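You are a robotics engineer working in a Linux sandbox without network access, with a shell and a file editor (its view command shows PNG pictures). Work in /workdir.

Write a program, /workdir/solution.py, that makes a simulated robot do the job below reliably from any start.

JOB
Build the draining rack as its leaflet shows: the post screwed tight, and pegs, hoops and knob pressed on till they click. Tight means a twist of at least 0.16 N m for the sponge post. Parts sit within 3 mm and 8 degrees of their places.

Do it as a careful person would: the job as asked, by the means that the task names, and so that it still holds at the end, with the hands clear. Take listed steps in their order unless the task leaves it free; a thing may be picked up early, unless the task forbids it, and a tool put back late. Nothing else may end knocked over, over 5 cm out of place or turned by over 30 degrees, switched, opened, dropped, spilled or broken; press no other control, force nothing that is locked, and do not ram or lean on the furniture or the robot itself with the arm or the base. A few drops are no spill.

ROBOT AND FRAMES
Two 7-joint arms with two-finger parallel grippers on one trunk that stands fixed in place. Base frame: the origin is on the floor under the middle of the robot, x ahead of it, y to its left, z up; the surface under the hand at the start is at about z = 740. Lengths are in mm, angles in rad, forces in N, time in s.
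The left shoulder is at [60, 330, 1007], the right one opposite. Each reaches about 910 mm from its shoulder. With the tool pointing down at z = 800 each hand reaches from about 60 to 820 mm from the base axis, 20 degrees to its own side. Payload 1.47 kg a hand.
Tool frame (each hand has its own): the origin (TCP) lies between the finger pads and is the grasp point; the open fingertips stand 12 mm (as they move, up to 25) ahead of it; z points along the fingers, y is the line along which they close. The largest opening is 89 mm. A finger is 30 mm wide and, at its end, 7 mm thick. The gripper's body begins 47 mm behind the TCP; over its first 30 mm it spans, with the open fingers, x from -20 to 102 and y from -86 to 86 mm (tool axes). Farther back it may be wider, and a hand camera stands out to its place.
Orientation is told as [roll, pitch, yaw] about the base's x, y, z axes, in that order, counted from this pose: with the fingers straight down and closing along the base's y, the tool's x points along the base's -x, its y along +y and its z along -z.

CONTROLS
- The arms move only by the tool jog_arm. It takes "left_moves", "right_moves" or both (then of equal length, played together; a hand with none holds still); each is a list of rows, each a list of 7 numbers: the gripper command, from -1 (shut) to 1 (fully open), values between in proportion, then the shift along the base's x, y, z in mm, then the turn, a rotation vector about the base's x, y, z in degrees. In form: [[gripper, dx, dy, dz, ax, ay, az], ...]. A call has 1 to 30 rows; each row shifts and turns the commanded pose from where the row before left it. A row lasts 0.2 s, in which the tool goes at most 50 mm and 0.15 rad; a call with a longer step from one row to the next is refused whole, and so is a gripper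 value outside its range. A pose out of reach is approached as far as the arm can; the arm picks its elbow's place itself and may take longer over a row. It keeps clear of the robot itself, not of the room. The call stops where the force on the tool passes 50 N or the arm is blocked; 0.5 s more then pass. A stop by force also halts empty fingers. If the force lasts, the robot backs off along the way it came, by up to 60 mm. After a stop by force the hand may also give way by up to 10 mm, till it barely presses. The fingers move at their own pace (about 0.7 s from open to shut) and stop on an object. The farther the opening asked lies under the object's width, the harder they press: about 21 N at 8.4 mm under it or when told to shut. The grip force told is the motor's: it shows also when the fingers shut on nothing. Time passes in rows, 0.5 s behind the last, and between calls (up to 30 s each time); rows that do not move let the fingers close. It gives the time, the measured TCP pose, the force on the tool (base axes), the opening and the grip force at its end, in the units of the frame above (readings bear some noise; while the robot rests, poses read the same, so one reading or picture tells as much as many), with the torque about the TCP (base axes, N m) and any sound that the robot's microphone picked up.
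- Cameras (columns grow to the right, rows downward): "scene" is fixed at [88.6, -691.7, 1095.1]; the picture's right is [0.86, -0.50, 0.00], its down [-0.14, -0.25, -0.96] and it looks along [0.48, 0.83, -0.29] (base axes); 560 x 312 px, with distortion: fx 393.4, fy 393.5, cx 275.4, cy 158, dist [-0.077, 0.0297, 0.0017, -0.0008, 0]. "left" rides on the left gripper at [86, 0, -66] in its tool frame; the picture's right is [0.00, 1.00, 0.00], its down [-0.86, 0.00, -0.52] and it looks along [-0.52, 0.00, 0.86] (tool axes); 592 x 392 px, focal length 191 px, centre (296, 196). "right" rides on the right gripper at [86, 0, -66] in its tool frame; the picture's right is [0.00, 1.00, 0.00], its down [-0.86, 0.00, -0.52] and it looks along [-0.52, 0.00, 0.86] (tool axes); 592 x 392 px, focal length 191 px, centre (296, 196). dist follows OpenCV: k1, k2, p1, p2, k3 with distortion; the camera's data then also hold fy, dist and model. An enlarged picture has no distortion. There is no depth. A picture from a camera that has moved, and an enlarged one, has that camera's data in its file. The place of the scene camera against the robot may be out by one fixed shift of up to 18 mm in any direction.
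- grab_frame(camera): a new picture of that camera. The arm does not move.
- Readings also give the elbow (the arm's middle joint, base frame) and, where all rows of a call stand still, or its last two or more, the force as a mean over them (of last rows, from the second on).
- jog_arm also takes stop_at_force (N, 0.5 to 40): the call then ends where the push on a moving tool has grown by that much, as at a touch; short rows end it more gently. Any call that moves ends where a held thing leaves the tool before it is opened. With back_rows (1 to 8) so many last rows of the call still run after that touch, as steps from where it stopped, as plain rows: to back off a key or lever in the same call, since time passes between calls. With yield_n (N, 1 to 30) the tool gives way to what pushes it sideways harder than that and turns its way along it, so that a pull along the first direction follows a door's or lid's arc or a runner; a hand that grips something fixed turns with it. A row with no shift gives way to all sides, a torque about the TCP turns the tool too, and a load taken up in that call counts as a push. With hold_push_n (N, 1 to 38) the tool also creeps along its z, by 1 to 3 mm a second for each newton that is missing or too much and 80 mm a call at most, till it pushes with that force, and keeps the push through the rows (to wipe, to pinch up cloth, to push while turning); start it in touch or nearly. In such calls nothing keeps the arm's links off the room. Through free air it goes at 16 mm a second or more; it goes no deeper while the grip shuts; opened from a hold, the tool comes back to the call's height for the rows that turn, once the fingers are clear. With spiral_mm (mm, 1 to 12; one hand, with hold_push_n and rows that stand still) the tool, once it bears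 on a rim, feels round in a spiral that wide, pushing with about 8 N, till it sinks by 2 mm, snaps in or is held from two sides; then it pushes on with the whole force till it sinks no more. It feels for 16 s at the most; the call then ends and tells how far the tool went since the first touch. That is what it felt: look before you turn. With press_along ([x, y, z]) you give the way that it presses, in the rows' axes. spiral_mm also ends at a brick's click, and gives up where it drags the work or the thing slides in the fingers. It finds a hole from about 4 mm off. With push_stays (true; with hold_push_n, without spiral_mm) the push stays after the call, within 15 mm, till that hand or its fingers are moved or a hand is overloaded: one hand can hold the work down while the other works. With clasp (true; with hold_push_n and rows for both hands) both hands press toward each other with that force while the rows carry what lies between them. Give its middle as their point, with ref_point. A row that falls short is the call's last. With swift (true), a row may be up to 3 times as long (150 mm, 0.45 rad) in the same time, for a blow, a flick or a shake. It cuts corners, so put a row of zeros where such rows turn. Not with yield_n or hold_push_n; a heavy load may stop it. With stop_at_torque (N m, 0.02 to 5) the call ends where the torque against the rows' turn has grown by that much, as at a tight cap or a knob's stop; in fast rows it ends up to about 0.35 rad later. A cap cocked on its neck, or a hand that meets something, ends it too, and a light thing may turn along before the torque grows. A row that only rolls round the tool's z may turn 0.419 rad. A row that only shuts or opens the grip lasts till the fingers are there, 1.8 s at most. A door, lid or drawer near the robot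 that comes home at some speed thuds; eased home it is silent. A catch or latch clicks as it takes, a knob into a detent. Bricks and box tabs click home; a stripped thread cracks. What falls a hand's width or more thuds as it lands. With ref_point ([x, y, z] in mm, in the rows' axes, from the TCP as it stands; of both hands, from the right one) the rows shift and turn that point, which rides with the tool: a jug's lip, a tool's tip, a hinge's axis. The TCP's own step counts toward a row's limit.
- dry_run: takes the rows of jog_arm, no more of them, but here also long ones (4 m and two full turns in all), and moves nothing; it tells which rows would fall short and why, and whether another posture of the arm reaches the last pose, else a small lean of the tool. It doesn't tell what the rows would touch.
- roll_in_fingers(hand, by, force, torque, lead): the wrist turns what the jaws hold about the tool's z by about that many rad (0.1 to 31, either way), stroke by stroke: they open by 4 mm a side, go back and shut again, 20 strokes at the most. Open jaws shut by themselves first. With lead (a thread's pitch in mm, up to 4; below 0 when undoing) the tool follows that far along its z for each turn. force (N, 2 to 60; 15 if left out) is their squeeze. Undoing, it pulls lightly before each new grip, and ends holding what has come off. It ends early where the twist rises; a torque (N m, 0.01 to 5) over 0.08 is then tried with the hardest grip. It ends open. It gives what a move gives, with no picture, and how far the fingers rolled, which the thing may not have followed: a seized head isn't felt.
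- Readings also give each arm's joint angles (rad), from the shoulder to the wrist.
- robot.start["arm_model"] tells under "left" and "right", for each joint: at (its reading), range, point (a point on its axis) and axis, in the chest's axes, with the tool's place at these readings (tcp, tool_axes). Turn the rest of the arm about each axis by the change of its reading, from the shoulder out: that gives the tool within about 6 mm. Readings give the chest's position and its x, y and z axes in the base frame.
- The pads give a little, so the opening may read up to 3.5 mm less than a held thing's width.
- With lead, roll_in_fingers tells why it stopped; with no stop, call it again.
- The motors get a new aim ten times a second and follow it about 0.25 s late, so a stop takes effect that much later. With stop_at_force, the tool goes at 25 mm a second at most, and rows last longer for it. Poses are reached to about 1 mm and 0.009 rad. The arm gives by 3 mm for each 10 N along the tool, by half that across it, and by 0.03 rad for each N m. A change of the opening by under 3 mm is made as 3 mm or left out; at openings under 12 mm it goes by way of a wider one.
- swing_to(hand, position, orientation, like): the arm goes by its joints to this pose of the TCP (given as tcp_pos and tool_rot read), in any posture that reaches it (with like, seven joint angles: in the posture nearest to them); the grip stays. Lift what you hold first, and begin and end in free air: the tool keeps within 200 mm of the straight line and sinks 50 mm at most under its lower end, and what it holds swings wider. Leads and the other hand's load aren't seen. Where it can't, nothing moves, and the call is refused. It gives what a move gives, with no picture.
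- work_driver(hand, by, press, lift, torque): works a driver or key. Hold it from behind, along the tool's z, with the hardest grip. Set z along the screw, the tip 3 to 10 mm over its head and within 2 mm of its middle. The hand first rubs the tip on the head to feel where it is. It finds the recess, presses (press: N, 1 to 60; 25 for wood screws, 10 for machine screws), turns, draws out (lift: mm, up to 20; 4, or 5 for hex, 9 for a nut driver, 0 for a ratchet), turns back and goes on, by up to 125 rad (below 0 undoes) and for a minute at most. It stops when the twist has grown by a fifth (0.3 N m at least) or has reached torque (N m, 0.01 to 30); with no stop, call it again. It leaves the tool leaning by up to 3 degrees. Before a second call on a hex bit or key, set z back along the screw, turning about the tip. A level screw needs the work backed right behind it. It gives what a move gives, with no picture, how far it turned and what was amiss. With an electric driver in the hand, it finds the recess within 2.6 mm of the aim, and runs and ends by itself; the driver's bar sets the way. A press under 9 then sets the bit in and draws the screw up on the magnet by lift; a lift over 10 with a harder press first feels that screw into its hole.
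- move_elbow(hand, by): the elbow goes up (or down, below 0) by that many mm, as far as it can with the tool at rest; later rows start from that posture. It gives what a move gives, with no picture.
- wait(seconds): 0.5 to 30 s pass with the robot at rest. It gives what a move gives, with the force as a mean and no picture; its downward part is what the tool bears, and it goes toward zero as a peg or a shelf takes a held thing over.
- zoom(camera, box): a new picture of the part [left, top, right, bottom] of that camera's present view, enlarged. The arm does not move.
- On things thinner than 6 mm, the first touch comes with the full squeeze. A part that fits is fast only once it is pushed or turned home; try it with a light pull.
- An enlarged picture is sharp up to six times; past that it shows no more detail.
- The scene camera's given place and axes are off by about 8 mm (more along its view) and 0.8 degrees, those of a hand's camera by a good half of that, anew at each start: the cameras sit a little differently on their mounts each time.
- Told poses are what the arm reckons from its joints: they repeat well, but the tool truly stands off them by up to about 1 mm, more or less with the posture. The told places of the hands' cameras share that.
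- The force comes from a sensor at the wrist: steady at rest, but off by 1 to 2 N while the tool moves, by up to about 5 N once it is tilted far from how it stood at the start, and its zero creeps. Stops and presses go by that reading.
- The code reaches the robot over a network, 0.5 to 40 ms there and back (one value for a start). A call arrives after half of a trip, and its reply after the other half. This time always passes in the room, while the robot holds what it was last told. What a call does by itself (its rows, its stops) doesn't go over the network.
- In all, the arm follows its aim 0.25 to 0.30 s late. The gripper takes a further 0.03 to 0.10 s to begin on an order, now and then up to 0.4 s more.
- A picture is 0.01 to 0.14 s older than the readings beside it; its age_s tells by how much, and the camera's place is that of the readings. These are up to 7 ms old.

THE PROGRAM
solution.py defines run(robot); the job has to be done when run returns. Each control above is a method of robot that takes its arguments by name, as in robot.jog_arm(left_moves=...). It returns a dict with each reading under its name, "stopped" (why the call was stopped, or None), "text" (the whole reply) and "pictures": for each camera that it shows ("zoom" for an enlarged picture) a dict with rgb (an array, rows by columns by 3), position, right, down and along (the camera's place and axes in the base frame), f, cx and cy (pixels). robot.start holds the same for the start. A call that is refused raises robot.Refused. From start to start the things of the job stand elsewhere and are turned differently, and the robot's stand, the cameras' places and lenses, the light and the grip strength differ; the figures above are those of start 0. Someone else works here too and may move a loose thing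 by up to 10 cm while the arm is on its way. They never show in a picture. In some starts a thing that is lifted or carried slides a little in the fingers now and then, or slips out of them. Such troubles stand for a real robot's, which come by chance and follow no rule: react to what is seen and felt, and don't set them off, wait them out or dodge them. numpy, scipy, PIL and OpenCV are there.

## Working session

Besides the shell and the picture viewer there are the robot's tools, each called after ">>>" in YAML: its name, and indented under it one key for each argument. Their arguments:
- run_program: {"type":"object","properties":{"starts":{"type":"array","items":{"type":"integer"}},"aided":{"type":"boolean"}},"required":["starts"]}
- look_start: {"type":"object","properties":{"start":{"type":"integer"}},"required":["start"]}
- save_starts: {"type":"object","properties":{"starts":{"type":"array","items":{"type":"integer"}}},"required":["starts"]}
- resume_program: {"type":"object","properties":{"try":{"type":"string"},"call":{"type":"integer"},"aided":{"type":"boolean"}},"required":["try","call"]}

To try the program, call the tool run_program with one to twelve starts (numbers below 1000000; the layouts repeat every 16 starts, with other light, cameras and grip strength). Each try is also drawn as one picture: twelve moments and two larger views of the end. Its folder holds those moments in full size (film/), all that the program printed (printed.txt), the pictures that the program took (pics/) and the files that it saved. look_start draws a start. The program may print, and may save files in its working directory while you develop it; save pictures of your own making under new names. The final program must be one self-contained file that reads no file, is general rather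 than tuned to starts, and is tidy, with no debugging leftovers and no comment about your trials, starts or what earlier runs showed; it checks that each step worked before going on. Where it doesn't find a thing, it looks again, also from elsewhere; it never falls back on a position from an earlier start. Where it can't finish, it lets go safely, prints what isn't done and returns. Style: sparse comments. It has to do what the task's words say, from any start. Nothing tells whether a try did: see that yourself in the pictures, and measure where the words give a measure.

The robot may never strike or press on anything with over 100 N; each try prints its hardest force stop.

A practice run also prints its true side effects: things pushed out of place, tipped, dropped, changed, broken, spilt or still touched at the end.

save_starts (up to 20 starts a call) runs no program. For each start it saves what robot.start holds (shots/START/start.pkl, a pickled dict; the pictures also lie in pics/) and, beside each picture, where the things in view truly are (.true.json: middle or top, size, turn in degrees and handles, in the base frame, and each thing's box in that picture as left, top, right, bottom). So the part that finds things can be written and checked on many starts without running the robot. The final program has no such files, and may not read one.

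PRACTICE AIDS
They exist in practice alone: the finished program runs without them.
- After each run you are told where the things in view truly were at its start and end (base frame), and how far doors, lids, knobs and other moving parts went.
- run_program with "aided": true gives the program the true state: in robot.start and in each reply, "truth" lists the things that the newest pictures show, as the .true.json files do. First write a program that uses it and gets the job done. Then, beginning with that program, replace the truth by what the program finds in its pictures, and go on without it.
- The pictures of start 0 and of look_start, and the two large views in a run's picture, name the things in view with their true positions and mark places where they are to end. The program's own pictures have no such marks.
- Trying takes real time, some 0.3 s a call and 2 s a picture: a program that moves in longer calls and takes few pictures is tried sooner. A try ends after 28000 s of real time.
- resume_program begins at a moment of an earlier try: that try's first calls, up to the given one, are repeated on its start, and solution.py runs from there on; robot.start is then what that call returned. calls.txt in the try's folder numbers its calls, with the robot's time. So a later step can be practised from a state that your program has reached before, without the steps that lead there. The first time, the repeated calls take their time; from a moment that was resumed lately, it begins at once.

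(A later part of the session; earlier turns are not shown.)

```bash
cd /workdir && cat src/h_job.py | sed -n 1,380p
```

```text
# ---------------------------------------------------------------- the job

SURVEY = [(480, 15, 110, -470), (650, 25, 110, -470), (650, 25, 320, -300), (650, 25, 520, -110), (480, 15, 520, -110), (480, 15, 320, -300)]
TWIST = 0.25                # N m; the post is tight from 0.16 on
SLIDES = [np.array([(x, 0, z, 0, swing, 0) for x in (0, -7, 7) for z in (0, -6, -12, 6) for swing in swings])
          for swings in ((0, -0.15, 0.15), (-0.3, 0.3, -0.45, 0.45))]
POKES = [STILL] + [shift(*radius * spin(Z * angle)[0]) for radius, count in ((1.9, 6), (3.6, 12)) for angle in np.arange(count) * 2 * np.pi / count]


def overhead(x, y, lean=0.0, z=1000.0):
    return join(np.array([x, y, z, 0, -np.radians(lean), np.pi]))


@lru_cache(None)
def part_skin(kind):
    return skin(kind.solids, 7)


class Job:
    def __init__(self, robot):
        readings = dict(robot.start)
        self.arms = [Arm(robot, readings, side) for side in ("left", "right")]
        self.planner = Planner(self.arms)
        self.base = self.leaflet = self.clutter = self.area = self.bounds = None
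        self.loose = []
        self.fitted = []        # seats that have their part
        self.tight = False      # whether the post is
        self.unheard = 0        # clicks that did not come, however hard the parts were pressed
        self.lost = None        # a part that isn't where it was last known to be
        self.found = None       # the part that was last found by a search
        self.misses = []        # poses at which the fingers found nothing, or which they can't reach
        self.busy = None        # the arm at work
        self.move = None        # the move that it is making
        self.hold = None        # the pose, in its tool's frame, of the part that it holds

    # ------------------------------------------------------------ knowing where things are

    def rack(self):
        return [Part(seat.kind, self.base @ seat.pose) for seat in self.fitted]

    def clicks_due(self):
        return sum(seat.click for seat in self.fitted) - sum(arm.clicks for arm in self.arms) - self.unheard

    def fixtures(self):
        return [Part(BASE, self.base), self.leaflet]

    def things(self, *but):
        return self.fixtures() + self.rack() + [part for part in self.loose if part not in but]

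    def terrain(self, *but):
        return Terrain(self.clutter, self.things(*but))

    def survey(self, z, nearer=0):
        self.park()
        views = []
        for x, lean, *sides in SURVEY:
            move_both(self.arms, [overhead(x - nearer, y, lean, z) for y in sides])
            views += [arm.look() for arm in self.arms]
        move_both(self.arms, [arm.parking for arm in self.arms])
        for arm in self.arms:
            arm.rest()
        return views

    def get_bearings(self):
        for z in (1000, 970, 1030):
            views = self.survey(z)
            for arm in self.arms:
                arm.white = table_colour([view for view in views if view.arm is arm])
            quality, base = find_base(views, (400, -400), (880, 400))
            if quality > 0.25:
                break
        else:
            raise Trouble("the base is not to be seen")
        seen = [calibrate(arm, [view for view in views if view.arm is arm], base) for arm in self.arms]
        self.base = frame(seen[0][:3, :3], (*np.mean(seen, 0)[:2, 3], TABLE))
        for arm, pose in zip(self.arms, seen):
            arm.stand = shift(*(self.base - pose)[:3, 3])
        self.leaflet = Part(LEAFLET, find_leaflet(views, self.base))
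        self.bounds = self.base[:2, 3] - (310, 390), self.base[:2, 3] + (290, 530)
        for kind, count in KIT.items():
            self.loose += locate(kind, views, *self.bounds, self.things(), count, kind.tilts[:1], 0.7)
        self.area = np.array([self.base[:2, 3]] + [part.middle[:2] for part in self.loose])
        self.clutter = clutter_map(views, self.things(), self.area[:, 0].min() - 20)

    def hover(self, spot, x=-20, y=0):
        """Brings a hand to where it sees a place from well above."""
        if self.hold is None:
            self.employ(self.busy if self.busy and spot[1] * self.busy.outward > -150 else self.arms[int(spot[1] < 0)], 89)
        self.travel(self.busy, overhead(np.clip(spot[0] + x, 300, 690), spot[1] + y, 25, 940))
        return self.busy

    def views_over(self, spot, points=None):
        """Three pictures of a place; enlarged ones, if points are given."""
        return [self.hover(spot, x, y).look(points, 30) for x, y in ((-20, -70), (-20, 70), (-120, 0))]

    def lose(self, part):
        self.loose.remove(part)
        self.lost = part

    def search(self):
        """Looks for the lost part, first round about and then all over the table, and closely at whatever might be it."""
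        tall = self.clutter * (self.clutter > 40)       # what is lower may be the part itself, overlooked at first
        spot, ground, others = self.lost.middle[:2], Terrain(tall, self.fixtures()), self.things()[1:]
        best, found = 0, None
        for nearer, enough in ((None, 1.55), (0, 1.25), (150, 0)):
            views = self.views_over(spot) if nearer is None else self.survey(985, nearer)
            low, high = (spot - 190, spot + 190) if nearer is None else np.add(self.bounds, [[-100], [100]])
            tried = []
            for score, guess in candidates(self.lost, views, low, high, others, ground):
                if best < 1.55 and score > 0.6 and len(tried) < 4 and not any(near(guess, pose, 40, 181) for pose in tried):
                    tried.append(guess.pose)
                    middle = guess.middle[:2]
                    close = self.views_over(middle, np.vstack(guess.solids))
                    score, part = candidates(guess, close, middle - 60, middle + 60, others, ground)[0]
                    score = score * (score > 1.1) - 0.4 * sum(near(part, pose, 20, 181) for pose in self.misses)
                    if score > best:
                        best, found = score, part
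            if best > enough:
                self.lost, self.found = None, found
                self.loose.append(found)
                self.clutter = np.where(Terrain(0 * tall, [found]).grown[15] > 0, tall, self.clutter)
                return
        raise Trouble(f"the {self.lost.kind.name} is nowhere to be seen")

    def sight_part(self, arm, part):
        """Corrects a loose part's pose by a close look."""
        view = arm.look(np.vstack(part.solids), 25)
        hidden = screens([view], part, self.things(part))
        pose, quality = max((refine(start, [view], hidden) for start in [part] + restarts(part)), key=lambda result: result[1])
        if quality < (0.15 if part is self.found else 0.35):
            return False
        part.pose = pose
        if part is self.found and right_way(part, view, hidden[0]) < -0.4:
            part.pose, self.found = pose @ part.kind.overturn, None
        if part.kind.marks and part.pose[2, 2] > 0.9:
            part.pose = true_turn(part, view, hidden[0])
            part.pose = refine(part, [view], hidden, (2, 1))[0]
        return True

    def sight_load(self, view):
        """Corrects the pose of the part in the hand, which may have slid along the pads or swung between them."""
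        def hold(x):
            return self.hold @ centre @ nudge(x) @ inv(centre)

        kind, centre, hidden = self.move.part.kind, self.move.grip.centre, view.hand(body=False)
        eye = apply(inv(self.hold), LENS[:3, 3])
        looks = [(kind.solids, kind.colour, 0.08)] + [([face], "white", 0.15) for face in kind.faces if face[0, 2] < eye[2] - 25]
        outlines = [Outline(view, solids, colour, lambda x: view.tool @ hold(x), hidden, error) for solids, colour, error in looks]
        spread = np.array([2.5, 0.4, 1.2, 0.08 if kind is HOOP else 0.008, 0.05, 0.008])
        x, quality = fit(outlines, spread, (5, 3, 2, 1))
        for slides in SLIDES:
            if quality < 0.8:
                fits = [fit(outlines, spread * (2, 1, 4, 1, 3, 1), (5, 3, 2, 1), slide) for slide in slides]
                fits = [(x, quality)] + [(y, share - 0.1 - 0.01 * norm(y / spread)) for y, share in fits]
                x, quality = max(fits, key=lambda result: result[1])
        if quality < (0.55 if kind in (PEG, HOOP) else 0.3):
            return False
        self.hold = hold(x)
        return True

    def sight_rack(self, view, reaches=(4, 2, 1)):
        """Corrects the base's pose by its studs, its ring and the parts on it; gives the share of them that agree, if it is enough."""
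        def place(x):
            return self.base @ nudge([*x[:3], 0, 0, x[3]])

        load = [] if self.hold is None else [Part(self.move.part.kind, view.tool @ self.hold)]
        rack = self.rack()
        close = load + rack + [part for part in self.loose if norm(part.middle - self.base[:3, 3]) < 300]
        hidden = view.hand() | view.cover([solid for part in close for solid in part.solids], 1 + view.f / 150)
        outlines = [Outline(view, solids, "white", place, hidden, 0.08) for solids in (STUD_TOPS, RING_TOP)]
        for part, seat in zip(rack, self.fitted):
            hidden = screens([view], part, [other for other in close if other is not part])[0]
            outlines.append(Outline(view, placed(seat.pose, seat.kind.solids), seat.kind.colour, place, hidden, 0.2))
        x, quality = fit(outlines, (reaches[0], reaches[0], 1.2, 0.005 * reaches[0]), reaches)
        if quality < 0.35:
            return 0
        self.base = place(x)
        return quality

    def find_rack(self):
        """Finds the base again after it has been moved."""
        before, spot = self.base, self.base[:2, 3]
        views = self.views_over(spot)
        starts, fits = [before, follow_base(views, before, self.fitted)], [(0.7, before)]
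        starts += [pose for pose in alike(BASE, find_base(views, spot - 130, spot + 130)[1]) if pose[:3, 0] @ before[:3, 0] > 0]
        for start in starts:
            self.base = start
            quality = sum(self.sight_rack(view, (8, 5, 3, 2)) for view in views)
            fits.append((quality, self.base))
        quality, self.base = max(fits, key=lambda result: result[0])
        if self.base is before:
            raise Trouble("the base is not to be seen")

    def check_rack(self, arm, points, margin):
        """Corrects the base's pose by a close look at some points, or from farther off if that shows too little."""
        view, before, pose, opening = arm.look(points, margin), self.base, arm.pose, arm.asked
        if not self.sight_rack(view):
            self.find_rack()
            if norm(apply(self.base @ inv(before), points) - points, axis=1).max() > 5:
                raise Trouble("the base has moved")
            self.employ(arm, opening)
            self.travel(arm, pose)
        return view

    def sits(self, seat):
        """Whether a look shows the part in its seat."""
        arm, spot = self.busy, (self.base @ seat.pose)[:2, 3]
        if arm and norm(arm.pose[:2, 3] - spot) < 80 and arm.pose[2, 3] < 930:
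            self.travel(arm, shift(z=25) @ arm.pose @ shift(z=-30), arm.pose)
        else:
            arm = self.hover(spot)
        view = self.check_rack(arm, apply(self.base @ seat.pose, np.vstack(seat.kind.solids)), 55)
        part = Part(seat.kind, self.base @ seat.pose)
        others = [other for other in self.things() if norm((other.pose - part.pose)[:2, 3]) > 3 or (other.pose - part.pose)[2, 3] > 1]
        solids, hidden = seat.kind.solids[-1:] if seat.kind is DIVIDER else seat.kind.solids, screens([view], part, others)[0]
        outline = Outline(view, solids, seat.kind.colour, moved(part.pose, part.pose[:3, 3]), hidden)
        x, quality = fit([outline], (2, 2, 2, 0.03, 0.03, 0), (4, 3, 2, 1))
        inside = view.cover(placed(outline.place(x), solids)) > hidden
        if quality > 0.25 and quality + view.shows(seat.kind.colour)[inside].mean() > 0.7 and norm(x[:3] / (3.5, 3.5, 7)) < 1:
            return True
        self.fitted.remove(seat)
        self.lost = part
        self.search()
        if near(self.found, part.pose, 4, 8):
            self.loose.remove(self.found)
            self.fitted.append(seat)
        return seat in self.fitted

    # ------------------------------------------------------------ getting about

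    def route(self, arm, goal):
        """A path up, over whatever is in the way, and down to where the hand is still clear above a tool pose."""
        terrain = self.terrain()
        points = np.vstack(hand_skin(round(arm.opening), round(arm.asked if self.hold is None else arm.opening)))
        if self.hold is not None:
            points = np.vstack([points, apply(self.hold, part_skin(self.move.part.kind))])
        start, change = arm.course(goal)
        way = start + change * np.linspace(0, 1, 4 * int(duration(change)) + 5)[:, None]
        poses = join(way)
        wrists = np.stack([arm.wrist(poses), arm.follow(poses[None], arm.read("joint angles"))[2][0]], 1)
        depth = np.maximum(terrain.depth(apply(poses, points), 22), terrain.depth(wrists, "wrist") + 45)
        top, gone = way[:, 2] + np.maximum(depth + 15, 0), np.linspace(0, norm(change[:2]), len(way))
        leeway = np.minimum(np.minimum(gone, gone[::-1]), 40)       # on the way, the arm cuts corners
        top = np.maximum(top, (top * (abs(gone - gone[:, None]) < leeway[:, None])).max(1)) + 0.4 * leeway
        way[:, 2] = np.minimum(np.maximum.accumulate(top), np.maximum.accumulate(top[::-1])[::-1])
        reach = arm.wrist(join(way)) - arm.pivots[0]
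        way[:, :2] -= 1.1 * unit(reach[:, :2]) * np.maximum(norm(reach, axis=1, keepdims=True) - STRETCH + 4, 0)
        return np.concatenate([paced([start, way[0]], 1.5), paced(way)[1:]])

    def go(self, arm, *goals):
        """Takes the route to the first of some goals that the arm can get to; tells whether there is one."""
        for goal in goals:
            path = self.route(arm, goal)
            if arm.reaches(path):
                stopped = arm.jog(arm.rows(path))
                self.check_load()
                if stopped or norm((arm.pose - path[-1])[:3, 3]) > 12:
                    self.planner.failed.append((arm, goal))
                    raise Trouble(f"the {arm.side} hand did not get through ({stopped or 'it fell short'})")
                return True
        return False

    def unwind(self, arm):
        """Frees an arm whose joints are at their ends: lifts the hand, upright, draws it back as far as it will go, and rests."""
        x, y, *_, twist = split(arm.pose)
        goals = [join(np.array([x, y, 1010, 0, 0, twist + by])) for by in (0, 0.7, -0.7)]
        arm.move(next((goal for goal in goals if arm.reaches(arm.line(goal))), goals[0]))
        if arm.pose[2, 3] < 930:
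            raise Trouble(f"the {arm.side} hand does not come up")
        arm.move(frame(arm.pose[:3, :3], arm.parking[:3, 3]))
        arm.rest()
        self.check_load()

    def travel(self, arm, *goals):
        """Goes to the first of some goals that the arm can get to, if need be by way of its resting posture."""
        if self.go(arm, *goals):
            return
        if not arm.rested:
            self.unwind(arm)
            if self.go(arm, *goals):
                return
        self.planner.failed.append((arm, goals[-1]))
        raise Trouble(f"the {arm.side} hand can't get there")

    def rise(self):
        if self.busy and not self.go(self.busy, self.busy.pose):
            self.unwind(self.busy)

    def park(self):
        if self.busy:
            self.rise()
            self.busy.asked = 89.0
            self.travel(self.busy, self.busy.parking)
            self.busy.rest()
        self.busy = None

    def employ(self, arm, opening):
        """Gets an empty hand ready, with the other one out of its way."""
        if self.busy is arm:
            self.rise()
        else:
            self.park()
        self.busy, arm.asked = arm, float(opening)

    def check_load(self):
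        if self.hold is not None and self.busy.opening < min(0.5 * self.move.grip.width, 8):
            self.lost, self.hold = Part(self.move.part.kind, self.busy.pose @ self.hold), None
            self.planner.failed.append((self.busy, self.move.pick))
            raise Trouble(f"the {self.lost.kind.name} has slipped out of the fingers")

    # ------------------------------------------------------------ handling parts

    def rests(self, kind, terrain, tilts, avoid=()):
        spots = terrain.free_spots(self.area, self.base[:2, 3] - (170, 0), 3, avoid)
        return [shift(*spot) @ turn(Z, yaw) @ kind.rest(tilt) for spot in spots for tilt in tilts for yaw in kind.turns(tilt, 45)]

    def plan(self, part, seat, detour, *without):
        terrain = self.terrain(part, *without)
        rests = self.rests(part.kind, terrain, part.kind.tilts[:2]) if detour else ()
        return self.planner.plan(part, terrain, self.busy, self.base @ seat.pose, rests)

    def clearing(self, spots, parts, possible):
        """A move that takes one of some parts away from some spots, where something is only possible without it."""
        def distance(part):
            return min(norm((part.middle - spot)[:2]) for spot in spots) - 2 * (part.middle[2] - TABLE)

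        blocking = sorted(parts, key=distance)[:5]
        if not (blocking and possible(blocking)):
            return None
        for part in blocking[::-1]:
            others = [other for other in blocking if other is not part]
            if others and possible(others):
                blocking = others
        for part in blocking:
            terrain = self.terrain(part)
            move = self.planner.plan(part, terrain, self.busy, None, self.rests(part.kind, terrain, part.kind.tilts[:2], spots))
            move = move if np.isfinite(move.cost) else part.astray and self.planner.improvise(part, terrain)
            if move:
                return move
        return None

    def choose(self, parts, seat):
        """The best next move for filling a seat. If every part for it is hemmed in: moving a neighbour, or any grip that fits."""
        for detour, most in ((False, 6), (True, 12)):
            best = min((self.plan(part, seat, detour) for part in parts), key=lambda move: move.cost)
            if best.cost < most:
                return best
        for part in parts:
            move = self.clearing([part.middle, (self.base @ seat.pose)[:3, 3]], [other for other in self.loose if other is not part],
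                                 lambda without: self.plan(part, seat, True, *without).cost < min(best.cost - 4, 30))
            if move:
                return move
        if best.cost < 20:
            return best
        moves = (self.planner.improvise(part, self.terrain(part)) for part in parts)
        return next(filter(None, moves), best if np.isfinite(best.cost) else None)

    def reach(self, things, tools, openings, *stages):
        """The best arm and tool pose for a motion among some things. A loose part that is in its way has to be moved first."""
        def best(without=()):
            terrain = Terrain(self.clutter, [thing for thing in things if thing not in without])
            with suppress(NoRoom):
                return self.planner.best(self.arms, tools, openings, terrain, *stages)

        choice = best()
        if choice:
            return choice
        move = self.clearing([tools.reshape(-1, 4, 4)[:, :3, 3].mean(0)], self.loose, best)
        if move:
            self.carry(move)
        raise NoRoom(f"the {move.part.kind.name} was in the way" if move else "there is no room for the hand")

    def make_room(self, part):
        """Rakes a part out of a place where it can't be gripped, or draws the base away from the leaflet."""
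        ground = Terrain(self.clutter, [thing for thing in self.things(part) if thing.pose[2, 3] < TABLE + 50])
        stroke = self.planner.stroke(part, self.terrain(part), ground)
        offset = part.middle - self.base[:3, 3]
        if stroke and (offset[0] < 81 or norm(stroke[2]) > 30):
            arm, tool, way = stroke
            self.employ(arm, 0)
```

```bash
cd /workdir && cat src/h_job.py | sed -n 380,720p
```

```text
            self.employ(arm, 0)
            self.planner.failed.append((arm, tool))
            self.travel(arm, tool)
            self.lose(part)
            if arm.move(tool, 15, stop_at_force=2):
                arm.move(shift(z=-1) @ arm.pose)
            arm.move(shift(*way) @ arm.pose, 12, stop_at_force=10)
            arm.move(shift(*-3 * unit(way) + 2 * Z) @ arm.pose)
            self.find_rack()
        elif offset[0] > 0 and norm(offset) < 260 and self.base[0, 3] > self.leaflet.pose[0, 3] - 145:
            front = -np.sign(self.base[0, 1])
            self.draw([(x, 59 * front) for x in (-49, 0, 25, 50)], 45 * front * self.base[:3, 1], -1.5)
            self.lose(part)
        else:
            self.park()
            self.lose(part)
            self.misses.append(part.pose)
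            raise Trouble(f"no {part.kind.name} is within reach")

    def draw(self, spots, way, lift):
        """Hooks the shut fingertips behind an edge of the base, this far over one of some spots on its floor, and draws it along."""
        before = self.base
        tools = np.array([alike(PEG, before @ shift(*spot, FLOOR)) for spot in spots]) @ FINGERTIPS[0]
        arm, tool = self.reach(self.things(), tools, (0,), shift(z=13), shift(*16 * unit(way) + 13 * Z))
        self.employ(arm, 0)
        self.travel(arm, shift(z=60) @ tool)
        if self.sight_rack(arm.look(apply(self.base, RING_TOP[0]), 130)):
            arm.move(shift(z=8) @ self.base @ inv(before) @ tool, stop_at_force=5)
            arm.lower(12, 2, 1)
            arm.move(shift(z=lift) @ arm.pose)
            arm.move(shift(*way + 14 * unit(way)) @ arm.pose, 12, stop_at_force=18)
            arm.move(shift(*unit(way) * -5) @ arm.pose)
            self.base = shift(*way) @ self.base
        self.find_rack()

    def pick(self, move):
        """Takes the part, unless a close look shows that the move has to be planned anew."""
        arm, part, grip, expected = move.arm, move.part, move.grip, move.part.pose
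        self.employ(arm, grip.gap)
        self.travel(arm, shift(z=40) @ move.pick @ shift(z=-50), shift(z=55) @ move.pick)
        if not self.sight_part(arm, part):
            self.lose(part)
            return False
        tool = part.pose @ inv(expected) @ move.pick
        if norm((tool - move.pick)[:3, 3]) > 6 or norm(turn_between(tool, move.pick)) > 0.12:
            return False
        self.travel(arm, tool @ BACK)
        self.planner.failed.append((arm, tool))
        end = tool if move.goal is None else move.goal @ grip.pose
        if not (np.isfinite(arm.strain(np.array([tool, end]), self.terrain(part), -np.inf)).all()
                and arm.reaches(np.concatenate([arm.line(tool), self.route(arm, end), [end]]))):
            self.planner.failed.append((arm, end))
            return False
        self.found = None
        if arm.move(tool @ BACK, 3, stop_at_force=7) or arm.move(tool, 3, stop_at_force=7):
            raise Trouble(f"the fingers met something on the way to the {part.kind.name}")
        miss = (inv(arm.pose) @ tool)[:3, 3] * (1, 0, 1)
        arm.grip(0)
        if not -4.5 < arm.opening - grip.width < 3 + 0.3 * abs(grip.skew):
            self.misses += [part.pose] * (arm.opening < 1.5)
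            self.lose(part)
            arm.grip(grip.gap)
            raise Trouble(f"the fingers did not shut on the {part.kind.name}")
        if part.astray and (arm.move(shift(z=3) @ arm.pose @ BACK, 5, stop_at_force=9) or arm.move(shift(z=45) @ arm.pose, 9, stop_at_force=9)):
            arm.grip(grip.gap)
            self.lose(part)
            raise Trouble(f"the {part.kind.name} is caught under something")
        self.planner.failed.pop()
        self.loose.remove(part)
        self.move, self.hold = move, shift(*miss) @ inv(grip.pose)
        return True

    def release(self, arm):
        self.check_load()
        arm.grip(max(self.move.grip.width + 14, arm.opening + 10))
        self.hold = None
        arm.move(arm.pose @ BACK)

    def put_down(self, arm, rest):
        kind = self.move.part.kind
        self.travel(arm, rest @ inv(self.hold))
        self.sight_load(arm.look(apply(arm.pose @ self.hold, part_skin(kind)), 25))
        arm.move(shift(z=10) @ rest @ inv(self.hold), stop_at_force=7)
        arm.lower(20, 3)
        self.release(arm)
        self.loose.append(Part(kind, rest))

    def set_aside(self):
        """Puts what the hand holds on a free piece of table: the way it rests, or else the way it is held."""
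        kind, terrain, grip = self.move.part.kind, self.terrain(), self.move.grip
        held = Part(kind, self.busy.pose @ self.hold)
        level = shift(*-held.middle[:2], TABLE - np.vstack(held.solids)[:, 2].min()) @ held.pose
        spots = terrain.free_spots(self.area, self.base[:2, 3] - (170, 0), 3)
        anyhow = np.array([shift(*spot, z) @ turn(Z, np.arange(0, 360, 30)) @ level for spot in spots for z in (0, 8)])
        for rests in (np.array([alike(kind, rest) for rest in self.rests(kind, terrain, kind.tilts)]), anyhow):
            with suppress(NoRoom):
                arm, tool = self.planner.best([self.busy], rests @ inv(self.hold), (grip.width, grip.gap), terrain, shift(z=3))
                self.put_down(arm, tool @ self.hold)
                if rests is anyhow:
                    self.lose(self.loose[-1])
                return
        raise Trouble(f"there is no place to put the {kind.name}")

    def peek(self, arm, tool, seat):
        """Sights the rack from where a hand that is turned like this has a seat in the middle of its picture."""
        spot = apply(self.base @ seat.pose, seat.entry * Z)
        self.travel(arm, shift(*(spot - apply(tool @ LENS, 190 * Z))) @ tool, shift(z=50) @ tool)
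        view = arm.look(spot[None], 80)
        if not self.sight_rack(view):
            return False
        for under in self.rack():
            if under.kind in (PEG, POST) and norm(under.pose[:2, 3] - spot[:2]) < 10:
                hidden = view.hand() | view.cover(placed(view.tool @ self.hold, seat.kind.solids), 3)
                pin = Outline(view, under.kind.solids[-1:], None, lambda x: shift(*x) @ under.pose, hidden)
                x, quality = fit([pin], (1.2, 1.2), (2.5, 1.5, 1))
                self.base = shift(*x * (quality > 0.5)) @ self.base
        return True

    def insert(self, arm, seat):
        """Brings the held part to its seat and feels its way in."""
        def aim(above=0.0):
            return shift(z=above) @ self.base @ seat.pose @ heading @ inv(self.hold)

        def height():
            self.check_load()
            return (arm.pose - aim() + self.base)[2, 3] - TABLE

        def check_room():
            self.planner.best([arm], aim(1), (self.move.grip.width, self.move.grip.gap), self.terrain(), STILL)

        def line_up():
            for _ in range(3):
                self.travel(arm, aim(seat.entry + 10))
                arm.move(aim(seat.entry + 10), stop_at_force=7)
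                self.check_load()
                seen = self.sight_load(arm.look(apply(arm.pose @ self.hold, part_skin(seat.kind)), 15))
                if not seen or seat.kind is POST and (angle_between(aim()[:3, 2], -Z) > 4 or abs(self.hold[0, 3]) > 3):
                    raise Trouble(f"the {seat.kind.name} has shifted between the fingers")
                if norm((arm.pose - aim(seat.entry + 10))[:3, 3]) < 5:
                    break
                check_room()

        def poke(offset):
            for above in (6, 4):
                arm.move(offset @ aim(seat.entry + above))
            arm.lower(seat.entry + 7, 2.5)
            touch = height()
            arm.bear(8, touch + 3)
            if seat.click or seat.kind is POST:
                return height() < seat.entry - (0.5 if touch - height() > 3.5 else 4.2)
            return height() < 3

        heading = inv(self.base @ seat.pose) @ self.move.goal
        if seat.kind is POST:
            self.travel(arm, aim(seat.entry + 10))
            before = arm.pose
            arm.jog(arm.rolls(2.6))
            heading = heading @ turn(Z, np.degrees(turn_between(before, arm.pose)[2]))
        for pokes in (7, 7, len(POKES)):
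            if not self.peek(arm, aim(), seat):
                self.find_rack()
                check_room()
                self.peek(arm, aim(), seat)
            for offset in POKES[:pokes]:
                line_up()
                if poke(offset):
                    return
                arm.move(shift(z=seat.entry + 8 - height()) @ arm.pose)
        self.planner.failed.append((arm, aim()))
        raise Trouble(f"the {seat.kind.name} does not go onto its seat")

    def press(self, seat):
        """Presses a part home with the shut fingertips, by way of what sits on it."""
        def top():
            return self.base @ upper.pose @ shift(z=upper.kind.height)

        upper = max((other for other in self.fitted if norm((other.pose - seat.pose)[:2, 3]) < 1), key=STEPS.index)
        before = top()
        arm, tool = self.reach(self.things(), alike(PEG, before)[:, None] @ FINGERTIPS, (0,), shift(z=12))
        self.employ(arm, 0)
        self.travel(arm, shift(z=30) @ tool)
        self.check_rack(arm, apply(self.base @ seat.pose, part_skin(seat.kind)), 55)
        arm.move(shift(z=8) @ top() @ inv(before) @ tool, 2, stop_at_force=7)
        arm.lower(14, 2.5)
        arm.bear(34, 12)

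    def press_all(self):
        """Presses the parts that click, the latest first, until the click comes that is missing or was heard to pop out."""
        seats = [seat for seat in self.fitted[::-1] if seat.click]
        for seat in seats[:1] + seats:
            if not self.sits(seat):
                return
            self.press(seat)
            if self.clicks_due() <= 0:
                return
        self.unheard += self.clicks_due()

    # ------------------------------------------------------------ the post

    def draw_near(self, seat):
        """If no hand can get to a seat, even from its resting posture: hooks the ring and draws the base in."""
        place = self.base @ seat.pose
        offset = min(((arm.pivots[0] - place[:3, 3]) * (1, 1, 0) for arm in self.arms), key=norm)
        ways = [(arm, grip) for arm in self.arms for grip in GRIPS[seat.kind] if grip.fits]
        if norm(offset) < 640 or np.isfinite(self.planner.options(seat.kind, [place], self.terrain(*self.loose), ways)[0]).any():
            return False
        if self.busy:
            self.park()
        else:
            self.draw([RING], unit(offset) * max(norm(offset) - 676, 16), 1.2)
        return True

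    def screw(self, arm):
        """Runs the post down its thread by rolling the wrist, with a fresh grip for each stroke."""
        for stroke in range(7):
            before = arm.twist(arm.pose[:3, 3])
            arm.jog(arm.rolls(-2.7), hold_push_n=5)
            self.check_load()
            place = arm.pose[:3, 3]
            if stroke == 6 or stroke > 2 and arm.twist(place) - before > 0.06:
                return
            arm.grip(30)
            arm.move(shift(z=3) @ arm.pose)
            arm.jog(arm.rolls(2.7))
            arm.move(frame(arm.pose[:3, :3], place))
            arm.grip(0)

    def tighten(self, seat):
        """Turns the post by its knurled foot until the wrist feels the twist; tells whether it has."""
        shaft = Part(replace(POST, solids=POST.solids[2:]), self.base @ seat.pose)
        things = [thing for thing in self.things() if thing.kind is not POST] + [shaft]
        tools, middle = alike(POST, shaft.pose)[:, None] @ np.array([grip.pose for grip in FOOT_GRIPS]), shaft.pose[:3, 3]
        arm, tool = self.reach(things, tools, (30, 44), STILL, about(middle, -20), about(middle, -40))
        self.employ(arm, 44)
        self.travel(arm, shift(z=20) @ tool @ shift(z=-30), tool)
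        self.check_rack(arm, np.vstack(shaft.solids), 55)
        tool, middle = self.base @ seat.pose @ inv(shaft.pose) @ tool, (self.base @ seat.pose)[:3, 3]
        self.travel(arm, tool)
        if arm.move(tool, stop_at_force=7):
            self.planner.failed.append((arm, tool))
            raise Trouble("the fingers met something on the way to the post's foot")
        idle, twists = arm.twist(middle), [0.0, 0.0]
        arm.grip(0)
        while len(twists) < 20 and twists[-1] < TWIST:
            arm.move(about(middle, -2.2) @ arm.pose, 2)
            twists.append(arm.twist(middle) - idle)
        arm.grip(44)
        return twists[-1] > TWIST or np.mean(twists[-6:]) > 0.8 * TWIST

    # ------------------------------------------------------------ one step, and all of them

    def fill(self, seat):
        """Makes one move towards filling a seat."""
        parts = [part for part in self.loose if part.kind is seat.kind]
        if not parts:
            self.lost = Part(seat.kind, self.base)
            return
        if self.busy and self.busy.contorted:
            self.park()
        astray = [part for part in parts if part.astray]
        if not astray and self.draw_near(seat):
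            return
        parts = astray or parts
        move = self.choose(parts, seat)
        if move:
            self.carry(move, seat)
        else:
            self.make_room(parts[0])

    def carry(self, move, seat=None):
        if self.pick(move):
            if move.final:
                self.mount(move.arm, seat)
            elif move.goal is None:
                self.set_aside()
            else:
                self.put_down(move.arm, move.goal)

    def mount(self, arm, seat):
        self.insert(arm, seat)
        if seat.kind is POST:
            self.screw(arm)
            self.tight = False
        if seat.click and self.clicks_due() >= 0:
            arm.bear(26, 10)
        self.release(arm)
        self.fitted.append(seat)

    def do(self, seat):
        troubles, self.planner.failed = 0, []
        for _ in range(48):
            try:
                self.rise()
                if self.hold is not None:
                    self.set_aside()
                elif self.lost:
                    self.search()
                elif seat not in self.fitted:
                    self.fill(seat)
                elif self.clicks_due() > 0:
                    self.press_all()
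                elif self.sits(seat):
                    if seat.kind is not POST or self.tight:
                        return
                    self.tight = self.tighten(seat)
            except Trouble as trouble:
                print(f"{seat.kind.name}: {trouble}")
                troubles += 1
                if troubles > 11:
                    break
        raise Trouble(f"the {seat.kind.name} could not be fitted")

    def let_go(self):
        """Ends with both hands empty and clear, whatever has happened."""
        for _ in range(3):
            try:
                if self.hold is not None:
                    self.set_aside()
                self.park()
                return
            except Trouble as trouble:
                print(f"While letting go: {trouble}")


def run(robot):
    job, todo = Job(robot), STEPS + [seat for seat in STEPS if seat.kind is TIP]    # the tips sit loosely, so they get a last look
    try:
        job.get_bearings()
        while todo:
            job.do(todo[0])
            todo = [seat for seat in STEPS if seat not in job.fitted + todo] + todo[1:]
        print("The rack is built" + (", but not every part was heard to click." if job.unheard else "."))
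    except Exception as trouble:
        print(f"Stopped: {trouble}. Not done:", ", ".join(seat.kind.name for seat in STEPS if seat is todo[0] or seat not in job.fitted))
    finally:
        job.let_go()
```

```bash
cd /workdir && cat src/a_math.py src/b_shapes.py src/c_arm.py
```

```text
"""Builds the draining rack. Lengths are in mm; poses are 4x4 matrices in the robot's base frame."""
from contextlib import suppress
from dataclasses import dataclass, replace
from functools import lru_cache

import cv2
import numpy as np
from scipy.spatial import ConvexHull
from scipy.spatial.transform import Rotation

TABLE = 740.0
X, Y, Z = np.eye(3)
DOWN = np.diag([-1.0, 1.0, -1.0])
inv = np.linalg.inv
norm = np.linalg.norm


class Trouble(Exception):
    """A step did not work out."""


class NoRoom(Trouble):
    """The hand can't get to a place."""


# ---------------------------------------------------------------- poses

def frame(rotation, position):
    rotation = np.asarray(rotation, float)
    pose = np.zeros(rotation.shape[:-2] + (4, 4))
    pose[..., :3, :3], pose[..., :3, 3], pose[..., 3, 3] = rotation, position, 1
    return pose


def shift(x=0.0, y=0.0, z=0.0):
    return frame(np.eye(3), (x, y, z))


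def shifts(places):
    return frame(np.broadcast_to(np.eye(3), np.shape(places) + (3,)), places)


def spin(vector):
    return Rotation.from_rotvec(vector).as_matrix()


def turn(axis, degrees):
    return frame(spin(np.multiply.outer(np.radians(degrees), axis)), 0)


def about(point, degrees):
    """A turn about the upright line through a point."""
    return shifts(point) @ turn(Z, degrees) @ inv(shifts(point))


def nudge(six):
    return frame(spin(six[3:]), six[:3])


def apply(pose, points):
    return points @ np.swapaxes(pose[..., :3, :3], -1, -2) + (pose[..., None, :3, 3] if np.ndim(points) > 1 else pose[..., :3, 3])


def unit(vector):
    return vector / np.maximum(norm(vector, axis=-1, keepdims=True), 1e-9)


def turn_between(a, b):
    return Rotation.from_matrix(b[..., :3, :3] @ np.swapaxes(a[..., :3, :3], -1, -2)).as_rotvec()


def angle_between(a, b):
    return np.degrees(np.arccos(np.clip(np.sum(a * b, -1), -1, 1)))


def wrap(angle, period=2 * np.pi):
    return (angle + period / 2) % period - period / 2


def split(pose):
    """A tool pose as position, lean from straight down (two numbers) and twist."""
    along = pose[..., :3, 2]
    axis = np.cross(-Z, along)
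    lean = unit(axis) * np.arctan2(norm(axis, axis=-1), -along[..., 2])[..., None]
    rest = spin(-lean) @ pose[..., :3, :3] @ DOWN
    twist = np.arctan2(rest[..., 1, 0], rest[..., 0, 0])
    return np.concatenate([pose[..., :3, 3], lean[..., :2], twist[..., None]], -1)


def join(six):
    flat = np.reshape(six, (-1, 6))
    rotation = spin(flat[:, 3:] * [1, 1, 0]) @ spin(flat[:, 3:] * Z) @ DOWN
    return frame(rotation, flat[:, :3]).reshape(np.shape(six)[:-1] + (4, 4))


# ---------------------------------------------------------------- shapes: lists of convex solids, each given by its corners

def lathe(bottom, top, radius, top_radius=None, x=0.0, y=0.0, sides=36):
    angles = np.arange(sides) * 2 * np.pi / sides
    ring = np.c_[np.cos(angles), np.sin(angles), np.zeros(sides)] * (1 + (np.pi / sides) ** 2 / 3)
    return np.vstack([ring * radius + (x, y, bottom), ring * (top_radius or radius) + (x, y, top)])


def box(xs, ys, zs):
    return np.array([(x, y, z) for x in xs for y in ys for z in zs], float)


def rod(start, end, radius):
    along = unit(np.subtract(end, start, dtype=float))
    across = unit(np.cross(along, X if abs(along[0]) < 0.9 else Y))
    pose = frame(np.array([across, np.cross(along, across), along]).T, start)
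    return apply(pose, lathe(0, norm(np.subtract(end, start)), radius, sides=20))


def placed(pose, solids):
    return [apply(pose, solid) for solid in solids]


def fingertip(opening):
    return np.sqrt(55 ** 2 - (35.47 - (89 - opening) / 2) ** 2) - 30.04


def finger_solids(opening):
    tip, inner = fingertip(opening) - 0.55, opening / 2 + 0.4
    pad = [(side * (12.85 + 2.7 * np.cos(a)), z + way * 2.7 * np.sin(a))
           for side in (-1, 1) for way, z in ((1, tip - 2.7), (-1, tip - 36.3)) for a in np.linspace(0, np.pi / 2, 4)]
    return ([np.array([(x, side * y, z) for x, z in pad for y in (inner, inner + 6.6)]) for side in (-1, 1)]
            + [box((-7.6, 7.6), (side * (inner + 2), side * (inner + 13.4)), (tip - 36, tip - 11)) for side in (-1, 1)])


def gripper_solids(opening):
    """The fingers, their links and, last, the body."""
    tip, inner = fingertip(opening), opening / 2
    links = [np.vstack([box((-18, 18), (side * (inner + 3), side * (inner + 25)), [tip - 42]),
                        box((-18, 18), (side * 15, side * (inner + 46)), (tip - 66, tip - 86))]) for side in (-1, 1)]
    return finger_solids(opening) + links + [np.vstack([box((-22, 22), (-51, 51), [-42]), box((-37, 37), (-51, 51), (-85, -150))])]


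WRIST = [box((78, 106), (-14, 14), (-94, -62)), rod((92, 0, -78), (37, 0, -122), 8), box((-56, -33), (-20, 20), (-117, -80)),
         lathe(-290, -150, 46, sides=16)]

PEG_STUDS = [(x, 57) for x in (-118, -72, -26, 20)]
HOOP_STUDS = [(x, -25) for x in (-118, -84, -50, -16)]
POST_STUD, RING = (94, 51), (94, -37)
FLOOR = 12.0
TRAY = box((-139, 139), (-81, 81), (0, 16))
STUD_TOPS = ([lathe(23.3, 23.4, 5, None, x, y, 24) for x, y in PEG_STUDS]
             + [lathe(21.9, 22, 4, None, x, y + side, 24) for x, y in HOOP_STUDS for side in (-35, 35)])
RING_TOP = [lathe(21.1, 21.2, 33.5, None, *RING, 60)]
RELIEF = ([box((-139, 139), (-81, 81), (0, FLOOR))] + STUD_TOPS + RING_TOP + [lathe(FLOOR, 26, 6, None, *POST_STUD)]
          + [box((side * 135, side * 139), (-81, 81), (0, 16)) for side in (-1, 1)]
          + [box((-139, 139), (side * 77, side * 81), (0, 16)) for side in (-1, 1)])
LEAFLET_LEAN = np.radians(29)


def hoop_solids():
    arch = [(0, 13.25 + 21.75 * np.cos(a), 52.85 + 21.75 * np.sin(a)) for a in np.linspace(0, np.pi / 2, 5)]
    line = [(0, 35, 15), *arch, *[(0, -y, z) for _, y, z in arch[::-1]], (0, -35, 15)]
    return ([lathe(0, 16.1, 9.5, y=y) for y in (-35, 35)] + [box((-5.9, 5.9), (-35, 35), (2, 13.8))]
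            + [rod(a, b, 2.85) for a, b in zip(line, line[1:])])


def six_pins():
    return [lathe(8.3, 13.2, 2.7, None, 18.9 * np.cos(a), 18.9 * np.sin(a), 16) for a in np.arange(6) * np.pi / 3]


def vanes(bottom, top):
    return [apply(turn(Z, angle), box((-23.6, 23.6), (-1, 1), (bottom, top))) for angle in (-45, 45)]


def mouth(height, radius):
    return [lathe(height, height + 0.1, radius)], height, 1.7


@dataclass(eq=False)
class Kind:
    """A kind of part. Its frame lies in the middle of its underside, z up as it is fitted."""
    name: str
    colour: str
    solids: list
    tilts: tuple            # how it can rest on the table: degrees about its y axis, the usual way first
    folds: int = 0          # how many turns about z look alike; 0 if it is round
    marks: list = None      # details that show its turn
    ends: tuple = None      # what tells its ends apart: details, the height of their end and the contrast that shows them
    faces: tuple = ()       # flat faces that shine

    @property
    def height(self):
        return np.vstack(self.solids)[:, 2].max()

    @property
    def overturn(self):
        return shift(z=self.height) @ turn(Y, 180)

    def rest(self, tilt):
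        corners = apply(turn(Y, tilt), np.vstack(self.solids))
        return shift(-(corners[:, 0].min() + corners[:, 0].max()) / 2, 0, TABLE - corners[:, 2].min()) @ turn(Y, tilt)

    def turns(self, tilt, step):
        if tilt % 180:
            return np.arange(0, 360, step)
        return np.arange(0, 360 / self.folds, step) if self.folds else np.zeros(1)


BASE = Kind("base", "grey", [TRAY], (0,), 2)
PEG = Kind("cup peg", "green", [lathe(0, 15.4, 13.2), lathe(15.4, 70, 7.3, 5.9), lathe(70, 81.2, 4)], (96.1, 0))
TIP = Kind("peg tip", "red", [lathe(0, 14.6, 9.2), lathe(14.6, 18.5, 9.2, 6.9)], (0, 90, 180), ends=mouth(0, 4.4))
HOOP = Kind("plate hoop", "blue", hoop_solids(), (0, 95.6), 2)
POST = Kind("sponge post", "steel", [lathe(0, 17, 14.9), lathe(17, 50, 8.9), lathe(50, 91, 6.4), lathe(91, 111.5, 3.9)],
            (96.9, 0), faces=(lathe(16.7, 16.8, 14.9), lathe(91, 91.1, 5.35), lathe(112, 112.1, 2.7)))
DISH = Kind("sponge dish", "orange", [lathe(0, 15, 30, sides=60)], (0, 90, 180), ends=mouth(15, 27))
HANGER = Kind("brush hanger", "yellow", [lathe(0, 8.3, 23.3, sides=60), *six_pins()], (0, 90, 180), 6, six_pins(), (six_pins(), 13.2, 2.4))
KNOB = Kind("knob", "black", [lathe(0, 19.3, 10.4)], (0, 90, 180), ends=mouth(0, 4.2))
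BEAKER = Kind("cutlery beaker", "blue", [lathe(0, 79.3, 29, 28.8, sides=60)], (0, 90, 180), ends=mouth(79.3, 26.5))
DIVIDER = Kind("cutlery divider", "green", [lathe(0, 4.6, 24.7, sides=60), *vanes(4.6, 74.5), lathe(74.5, 96.2, 7.7)],
               (0, 95.7), 4, vanes(73.5, 74.5))
LEAFLET = Kind("leaflet", "white", [box((z * np.tan(LEAFLET_LEAN) - 4, 190), (-212, 212), (0, z + 12)) for z in range(0, 250, 12)], (0,))
KIT = {BEAKER: 1, DIVIDER: 1, HOOP: 4, PEG: 4, TIP: 4, DISH: 1, HANGER: 1, KNOB: 1, POST: 1}


@dataclass(eq=False)
class Seat:
    """A part's place on the base."""
    kind: Kind
    pose: np.ndarray
    entry: float            # how far above its place the part meets the rack
    click: bool = False


STEPS = ([Seat(PEG, shift(x, y, FLOOR), 11.5, True) for x, y in PEG_STUDS]
         + [Seat(TIP, shift(x, y, 83), 11) for x, y in PEG_STUDS]
         + [Seat(HOOP, shift(x, y, FLOOR), 10, True) for x, y in HOOP_STUDS]
         + [Seat(POST, shift(*POST_STUD, FLOOR), 12), Seat(DISH, shift(*POST_STUD, 62), 62),
            Seat(HANGER, shift(*POST_STUD, 104), 20), Seat(KNOB, shift(*POST_STUD, 113), 11, True),
            Seat(BEAKER, shift(*RING, FLOOR), 9.2), Seat(DIVIDER, shift(*RING, 16) @ turn(Z, 45), 76)])


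@dataclass(eq=False)
class Part:
    kind: Kind
    pose: np.ndarray
    askew: bool = False     # it leans on something, so it may lie anyhow

    @property
    def astray(self):
        """Whether it lies anywhere but flat on the bare table."""
        return self.askew or np.vstack(self.solids)[:, 2].min() > TABLE + 3

    @property
    def solids(self):
        return placed(self.pose, self.kind.solids)

    @property
    def middle(self):
        corners = np.vstack(self.solids)
        return (corners.min(0) + corners.max(0)) / 2


# ---------------------------------------------------------------- the arms

ROW_SHIFT, ROW_TURN, ROW_ROLL = 46.0, 0.14, 0.4
FOLDED, STRETCH = 230.0, 647.0      # from the shoulder to the wrist
RESTING = [-0.25, -0.6, -0.35, 2.45, -0.2, 1.3, 0.0]    # joint angles with the elbow straight up, far from every limit
LENS = frame(np.array([[0, 1, 0], [-0.85574, 0, -0.5174], [-0.5174, 0, 0.85574]]).T, (86, 0, -66))


def duration(change):
    """How many rows a change of position, lean and twist takes."""
    return np.maximum(norm(change[..., :3], axis=-1) / ROW_SHIFT, 1.1 * norm(change[..., 3:], axis=-1) / ROW_TURN)


def paced(way, slowness=1.0):
    """Poses along a way, one row apart."""
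    way = np.array(way)
    clock = np.r_[0, np.cumsum(duration(np.diff(way, axis=0)) * slowness + 1e-6)]
    ticks = np.linspace(0, clock[-1], int(clock[-1] + 0.98) + 1)
    return join(np.stack([np.interp(ticks, clock, column) for column in way.T], 1))


class Arm:
    def __init__(self, robot, readings, side):
        self.robot, self.readings, self.side = robot, readings, side
        self.outward = 1 if side == "left" else -1
        model = robot.start["arm_model"][side]
        chest = frame(np.array(readings["chest axes"]).T, readings["chest position"])
        self.zero, self.limits = np.array(model["at"]), np.array(model["range"])
        self.pivots = apply(chest, np.array(model["point"]))
        self.axes = unit(np.array(model["axis"]) @ chest[:3, :3].T)
        self.tool = chest @ frame(np.array(model["tool_axes"]).T, model["tcp"])
        self.asked = 89.0
        self.lens = robot.start["pictures"][side]
        self.stand, self.mount, self.drift = np.eye(4), np.eye(4), np.eye(4)
        self.white = np.full(3, 200.0)
        self.idle = np.zeros(3)         # the force that was read before the last touch
        self.clicks = 0                 # the clicks heard in its calls, less those that were heard to pop out again

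    def read(self, name):
        return np.array(self.readings[f"{self.side}_{name}"], float)

    @property
    def told(self):
        return frame(Rotation.from_euler("xyz", self.read("tool_rot")).as_matrix() @ DOWN, self.read("tcp_pos"))

    @property
    def pose(self):
        told = self.told
        return self.stand @ frame(self.drift[:3, :3] @ told[:3, :3], self.drift[:3, 3] + told[:3, 3])

    @property
    def opening(self):
        return float(self.read("grip_width"))

    @property
    def roll(self):
        return self.read("joint angles")[6] * self.outward

    @property
    def contorted(self):
        joints = self.read("joint angles")
        return joints[5] < 0 or abs(joints[[0, 2, 4]]).max() > 2.2

    def wrist(self, poses):
        flange, along = apply(poses, -247 * Z), poses[..., :3, 2]
        inward = self.pivots[0] - flange
        return flange + 76 * unit(inward - along * np.sum(inward * along, -1, keepdims=True))

    def forward(self, joints):
        """Tool pose, joint axes and joint places for a batch of joint angles."""
        chain, axes, pivots = np.tile(np.eye(4), (len(joints), 1, 1)), [], []
        for axis, pivot, angle in zip(self.axes, self.pivots, (joints - self.zero).T):
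            axes.append(chain[:, :3, :3] @ axis)
            pivots.append(apply(chain, pivot))
            rotation = spin(np.outer(angle, axis))
            chain = chain @ frame(rotation, pivot - rotation @ pivot)
        return chain @ self.tool, np.stack(axes, 1), np.stack(pivots, 1)

    def follow(self, paths, joints):
        """For a batch of paths: the joint angles at the end, the least room (rad) left to a joint's limit, and the wrist's way."""
        joints = np.broadcast_to(joints, (len(paths), 7)).copy()
        room, wrists = np.full(len(paths), np.inf), []
        for step in range(paths.shape[1]):
            goal = paths[:, step]
            for _ in range(3):
                pose, axes, pivots = self.forward(joints)
                error = np.hstack([(goal - pose)[:, :3, 3] / 300, turn_between(pose, goal)])
                jacobian = np.dstack([np.cross(axes, pose[:, None, :3, 3] - pivots) / 300, axes])
                gain = jacobian.transpose(0, 2, 1) @ jacobian + 1e-3 * np.eye(6)
                joints += np.clip((jacobian @ np.linalg.solve(gain, error[..., None]))[..., 0], -0.5, 0.5)
            left = np.minimum(joints - self.limits[:, 0], self.limits[:, 1] - joints).min(1)
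            span = norm(pivots[:, 4] - pivots[:, 0], axis=1)
            left = np.minimum(left, np.minimum((STRETCH - span) / 60, (span - FOLDED) / 200))
            room = np.minimum(room, np.where(norm(error, axis=1) > 0.02, -1, left))
            wrists.append(pivots[:, 4])
        return joints, room, np.stack(wrists, 1)

    def course(self, goals):
        """Where the tool is and its change to some goal poses, twisting the way round that the last joint allows."""
        start = split(self.pose)
        change = split(goals) - start
        bearings = [np.arctan2(*(apply(pose, -150 * Z) - self.pivots[0])[..., 1::-1].T) for pose in (self.pose, goals)]
        roll = self.roll + bearings[0] - bearings[1]
        change[..., 5] = wrap(roll + change[..., 5]) - roll
        return start, change

    def strain(self, goals, terrain, least=0.08):
        """A cost for coming down on each goal from above; infinite where the joints, the wrist or the elbow have no room."""
        start, change = self.course(shift(z=110) @ goals)
        paths = join(start + change[:, None] * np.linspace(0, 1, 9)[1:, None])
        joints = self.follow(paths[:, :-1], self.read("joint angles"))[0]
        joints, room, wrists = self.follow(np.stack([paths[:, -1], shift(z=55) @ goals, goals], 1), joints)
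        over, elbow = -terrain.depth(wrists, "wrist"), self.forward(joints)[2][:, 3, 2]
        cost = 3 * np.maximum(0.4 - room, 0) + 0.06 * abs(change[:, 5]) + ramp(over, 75, 52)
        return np.where((room > least) & (over > 52) & (elbow > TABLE + 205), cost, np.inf)

    def line(self, goal, rows=1):
        start, change = self.course(goal)
        return join(start + change * np.linspace(0, 1, max(rows, int(duration(change)) + 1) + 1)[:, None])

    def rows(self, path):
        if len(path) < 2:
            return []
        steps = np.hstack([np.diff(path[:, :3, 3], axis=0), np.degrees(turn_between(path[:-1], path[1:]))])
        return [[self.asked / 44.5 - 1, *step] for step in steps.tolist()]

    def rolls(self, to):
        """Rows that only roll the wrist, until its last joint stands at this angle."""
        count = int(abs(to - self.roll) / ROW_ROLL) + 1
        return self.rows(self.pose @ turn(Z, np.degrees(np.linspace(0, self.roll - to, count + 1))))

    def call(self, name, **arguments):
        try:
            reply = getattr(self.robot, name)(**arguments)
        except self.robot.Refused as refusal:
            raise Trouble(f"{name} was refused: {refusal}") from None
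        self.readings.update(reply)
        heard = str(reply.get("heard"))
        self.clicks += heard.count("snap") - heard.count("pop")
        return reply

    def jog(self, rows, **options):
        """Plays rows and tells why they were stopped, if they were."""
        for first in range(0, len(rows), 30):
            stopped = self.call("jog_arm", **{f"{self.side}_moves": rows[first:first + 30]}, **options)["stopped"]
            if stopped:
                return stopped
        return None

    def reaches(self, path):
        """Whether the arm would get to the end of a path, if need be after lifting its elbow."""
        rows = self.rows(path[np.unique(np.linspace(0, len(path) - 1, 25).round().astype(int))])

        def falls_short():
            return bool(rows) and f" {len(rows)} (" in self.call("dry_run", **{f"{self.side}_moves": rows})["text"]

        if not falls_short():
            return True
        self.call("move_elbow", hand=self.side, by=300)
        return not falls_short()

    def move(self, goal, rows=1, **options):
        return self.jog(self.rows(self.line(goal, rows)), **options)

    @property
    def parking(self):
        return join(np.array([310, 520 * self.outward, 1000, 0, 0, np.pi]))

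    @property
    def rested(self):
        return abs(self.read("joint angles") - RESTING)[:6].max() < 0.6

    def rest(self):
        """Swings the arm through free air into its resting posture."""
        if not self.rested:
            with suppress(Trouble):
                self.call("swing_to", hand=self.side, position=self.parking[:3, 3].tolist(), orientation=[0, 0, np.pi], like=RESTING)

    def grip(self, opening):
        self.asked = float(np.clip(opening, 0, 89))
        self.move(self.pose)

    def lower(self, by, force, step=2.0):
        """Goes straight down until the push has grown by this force; tells whether it has."""
        goal, self.idle = shift(z=-by) @ self.pose, self.read("contact_force")
        touched = self.move(goal, int(by / step) + 1, stop_at_force=force)
        short = (self.pose - goal)[2, 3]
        if not touched and short > 3:       # the arm's aim now lies below the tool
            self.move(shift(z=short) @ self.pose)
        return bool(touched)

    def bear(self, force, depth):
        """Pushes down step by step, giving way to the sides, up to a force, a depth or a click; then eases off."""
        start, sent, clicks = self.pose, np.zeros(6), self.clicks
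        for _ in range(int(force + depth) // 2 + 4):
            excess = self.read("contact_force") - self.idle - (force + 1) * Z
            if self.clicks > clicks or excess[2] > -1 or (start - self.pose)[2, 3] > depth:
                break
            step = np.r_[np.clip(excess * (0.35, 0.35, 0.8), -2.5, 2.5), np.degrees(turn_between(self.pose, start))]
            if self.jog([[self.asked / 44.5 - 1, *step.tolist()]]):
                return
            sent += step
        gone = np.r_[(self.pose - start)[:3, 3], np.degrees(turn_between(start, self.pose))]
        self.jog([[self.asked / 44.5 - 1, *((gone - sent) / 2).tolist()]] * 2)

    def twist(self, point):
        """The torque (N m) that the hand feels about the upright line through a point."""
        self.call("wait", seconds=0.5)
        return self.read("ft_torque")[2] + np.cross(self.pose[:3, 3] - point, self.read("contact_force"))[2] / 1000

    def look(self, points=None, margin=0):
        """A picture from this hand; given some points, an enlarged one of them and of what lies within a margin of them."""
        self.call("wait", seconds=0.6)      # the arm sways a little after a move
        if points is None:
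            view = View(self, self.call("grab_frame", camera=self.side)["pictures"][self.side])
        else:
            seen, size = apply(inv(self.pose @ LENS @ self.mount), points), np.array(self.lens["rgb"].shape[1::-1])
            scale = self.lens["f"] / np.maximum(seen[:, 2:], 40)
            low, high = ((seen[:, :2] - margin) * scale).min(0), ((seen[:, :2] + margin) * scale).max(0)
            half = size / 2 * np.clip(((high - low) / size).max(), 0.3, 1)
            centre = np.clip((low + high + size) / 2, half, size - half)
            view = View(self, self.call("zoom", camera=self.side, box=np.r_[centre - half, centre + half].tolist())["pictures"]["zoom"])
        tool, told = view.told @ inv(LENS), self.told
        self.drift = frame(tool[:3, :3] @ told[:3, :3].T, (tool - told)[:3, 3])
        return view


def move_both(arms, goals):
    count = max(len(arm.line(goal)) - 1 for arm, goal in zip(arms, goals))
    rows = {f"{arm.side}_moves": arm.rows(arm.line(goal, count)) for arm, goal in zip(arms, goals)}
    for first in range(0, count, 30):
        if arms[0].call("jog_arm", **{name: moves[first:first + 30] for name, moves in rows.items()})["stopped"]:
            return
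```

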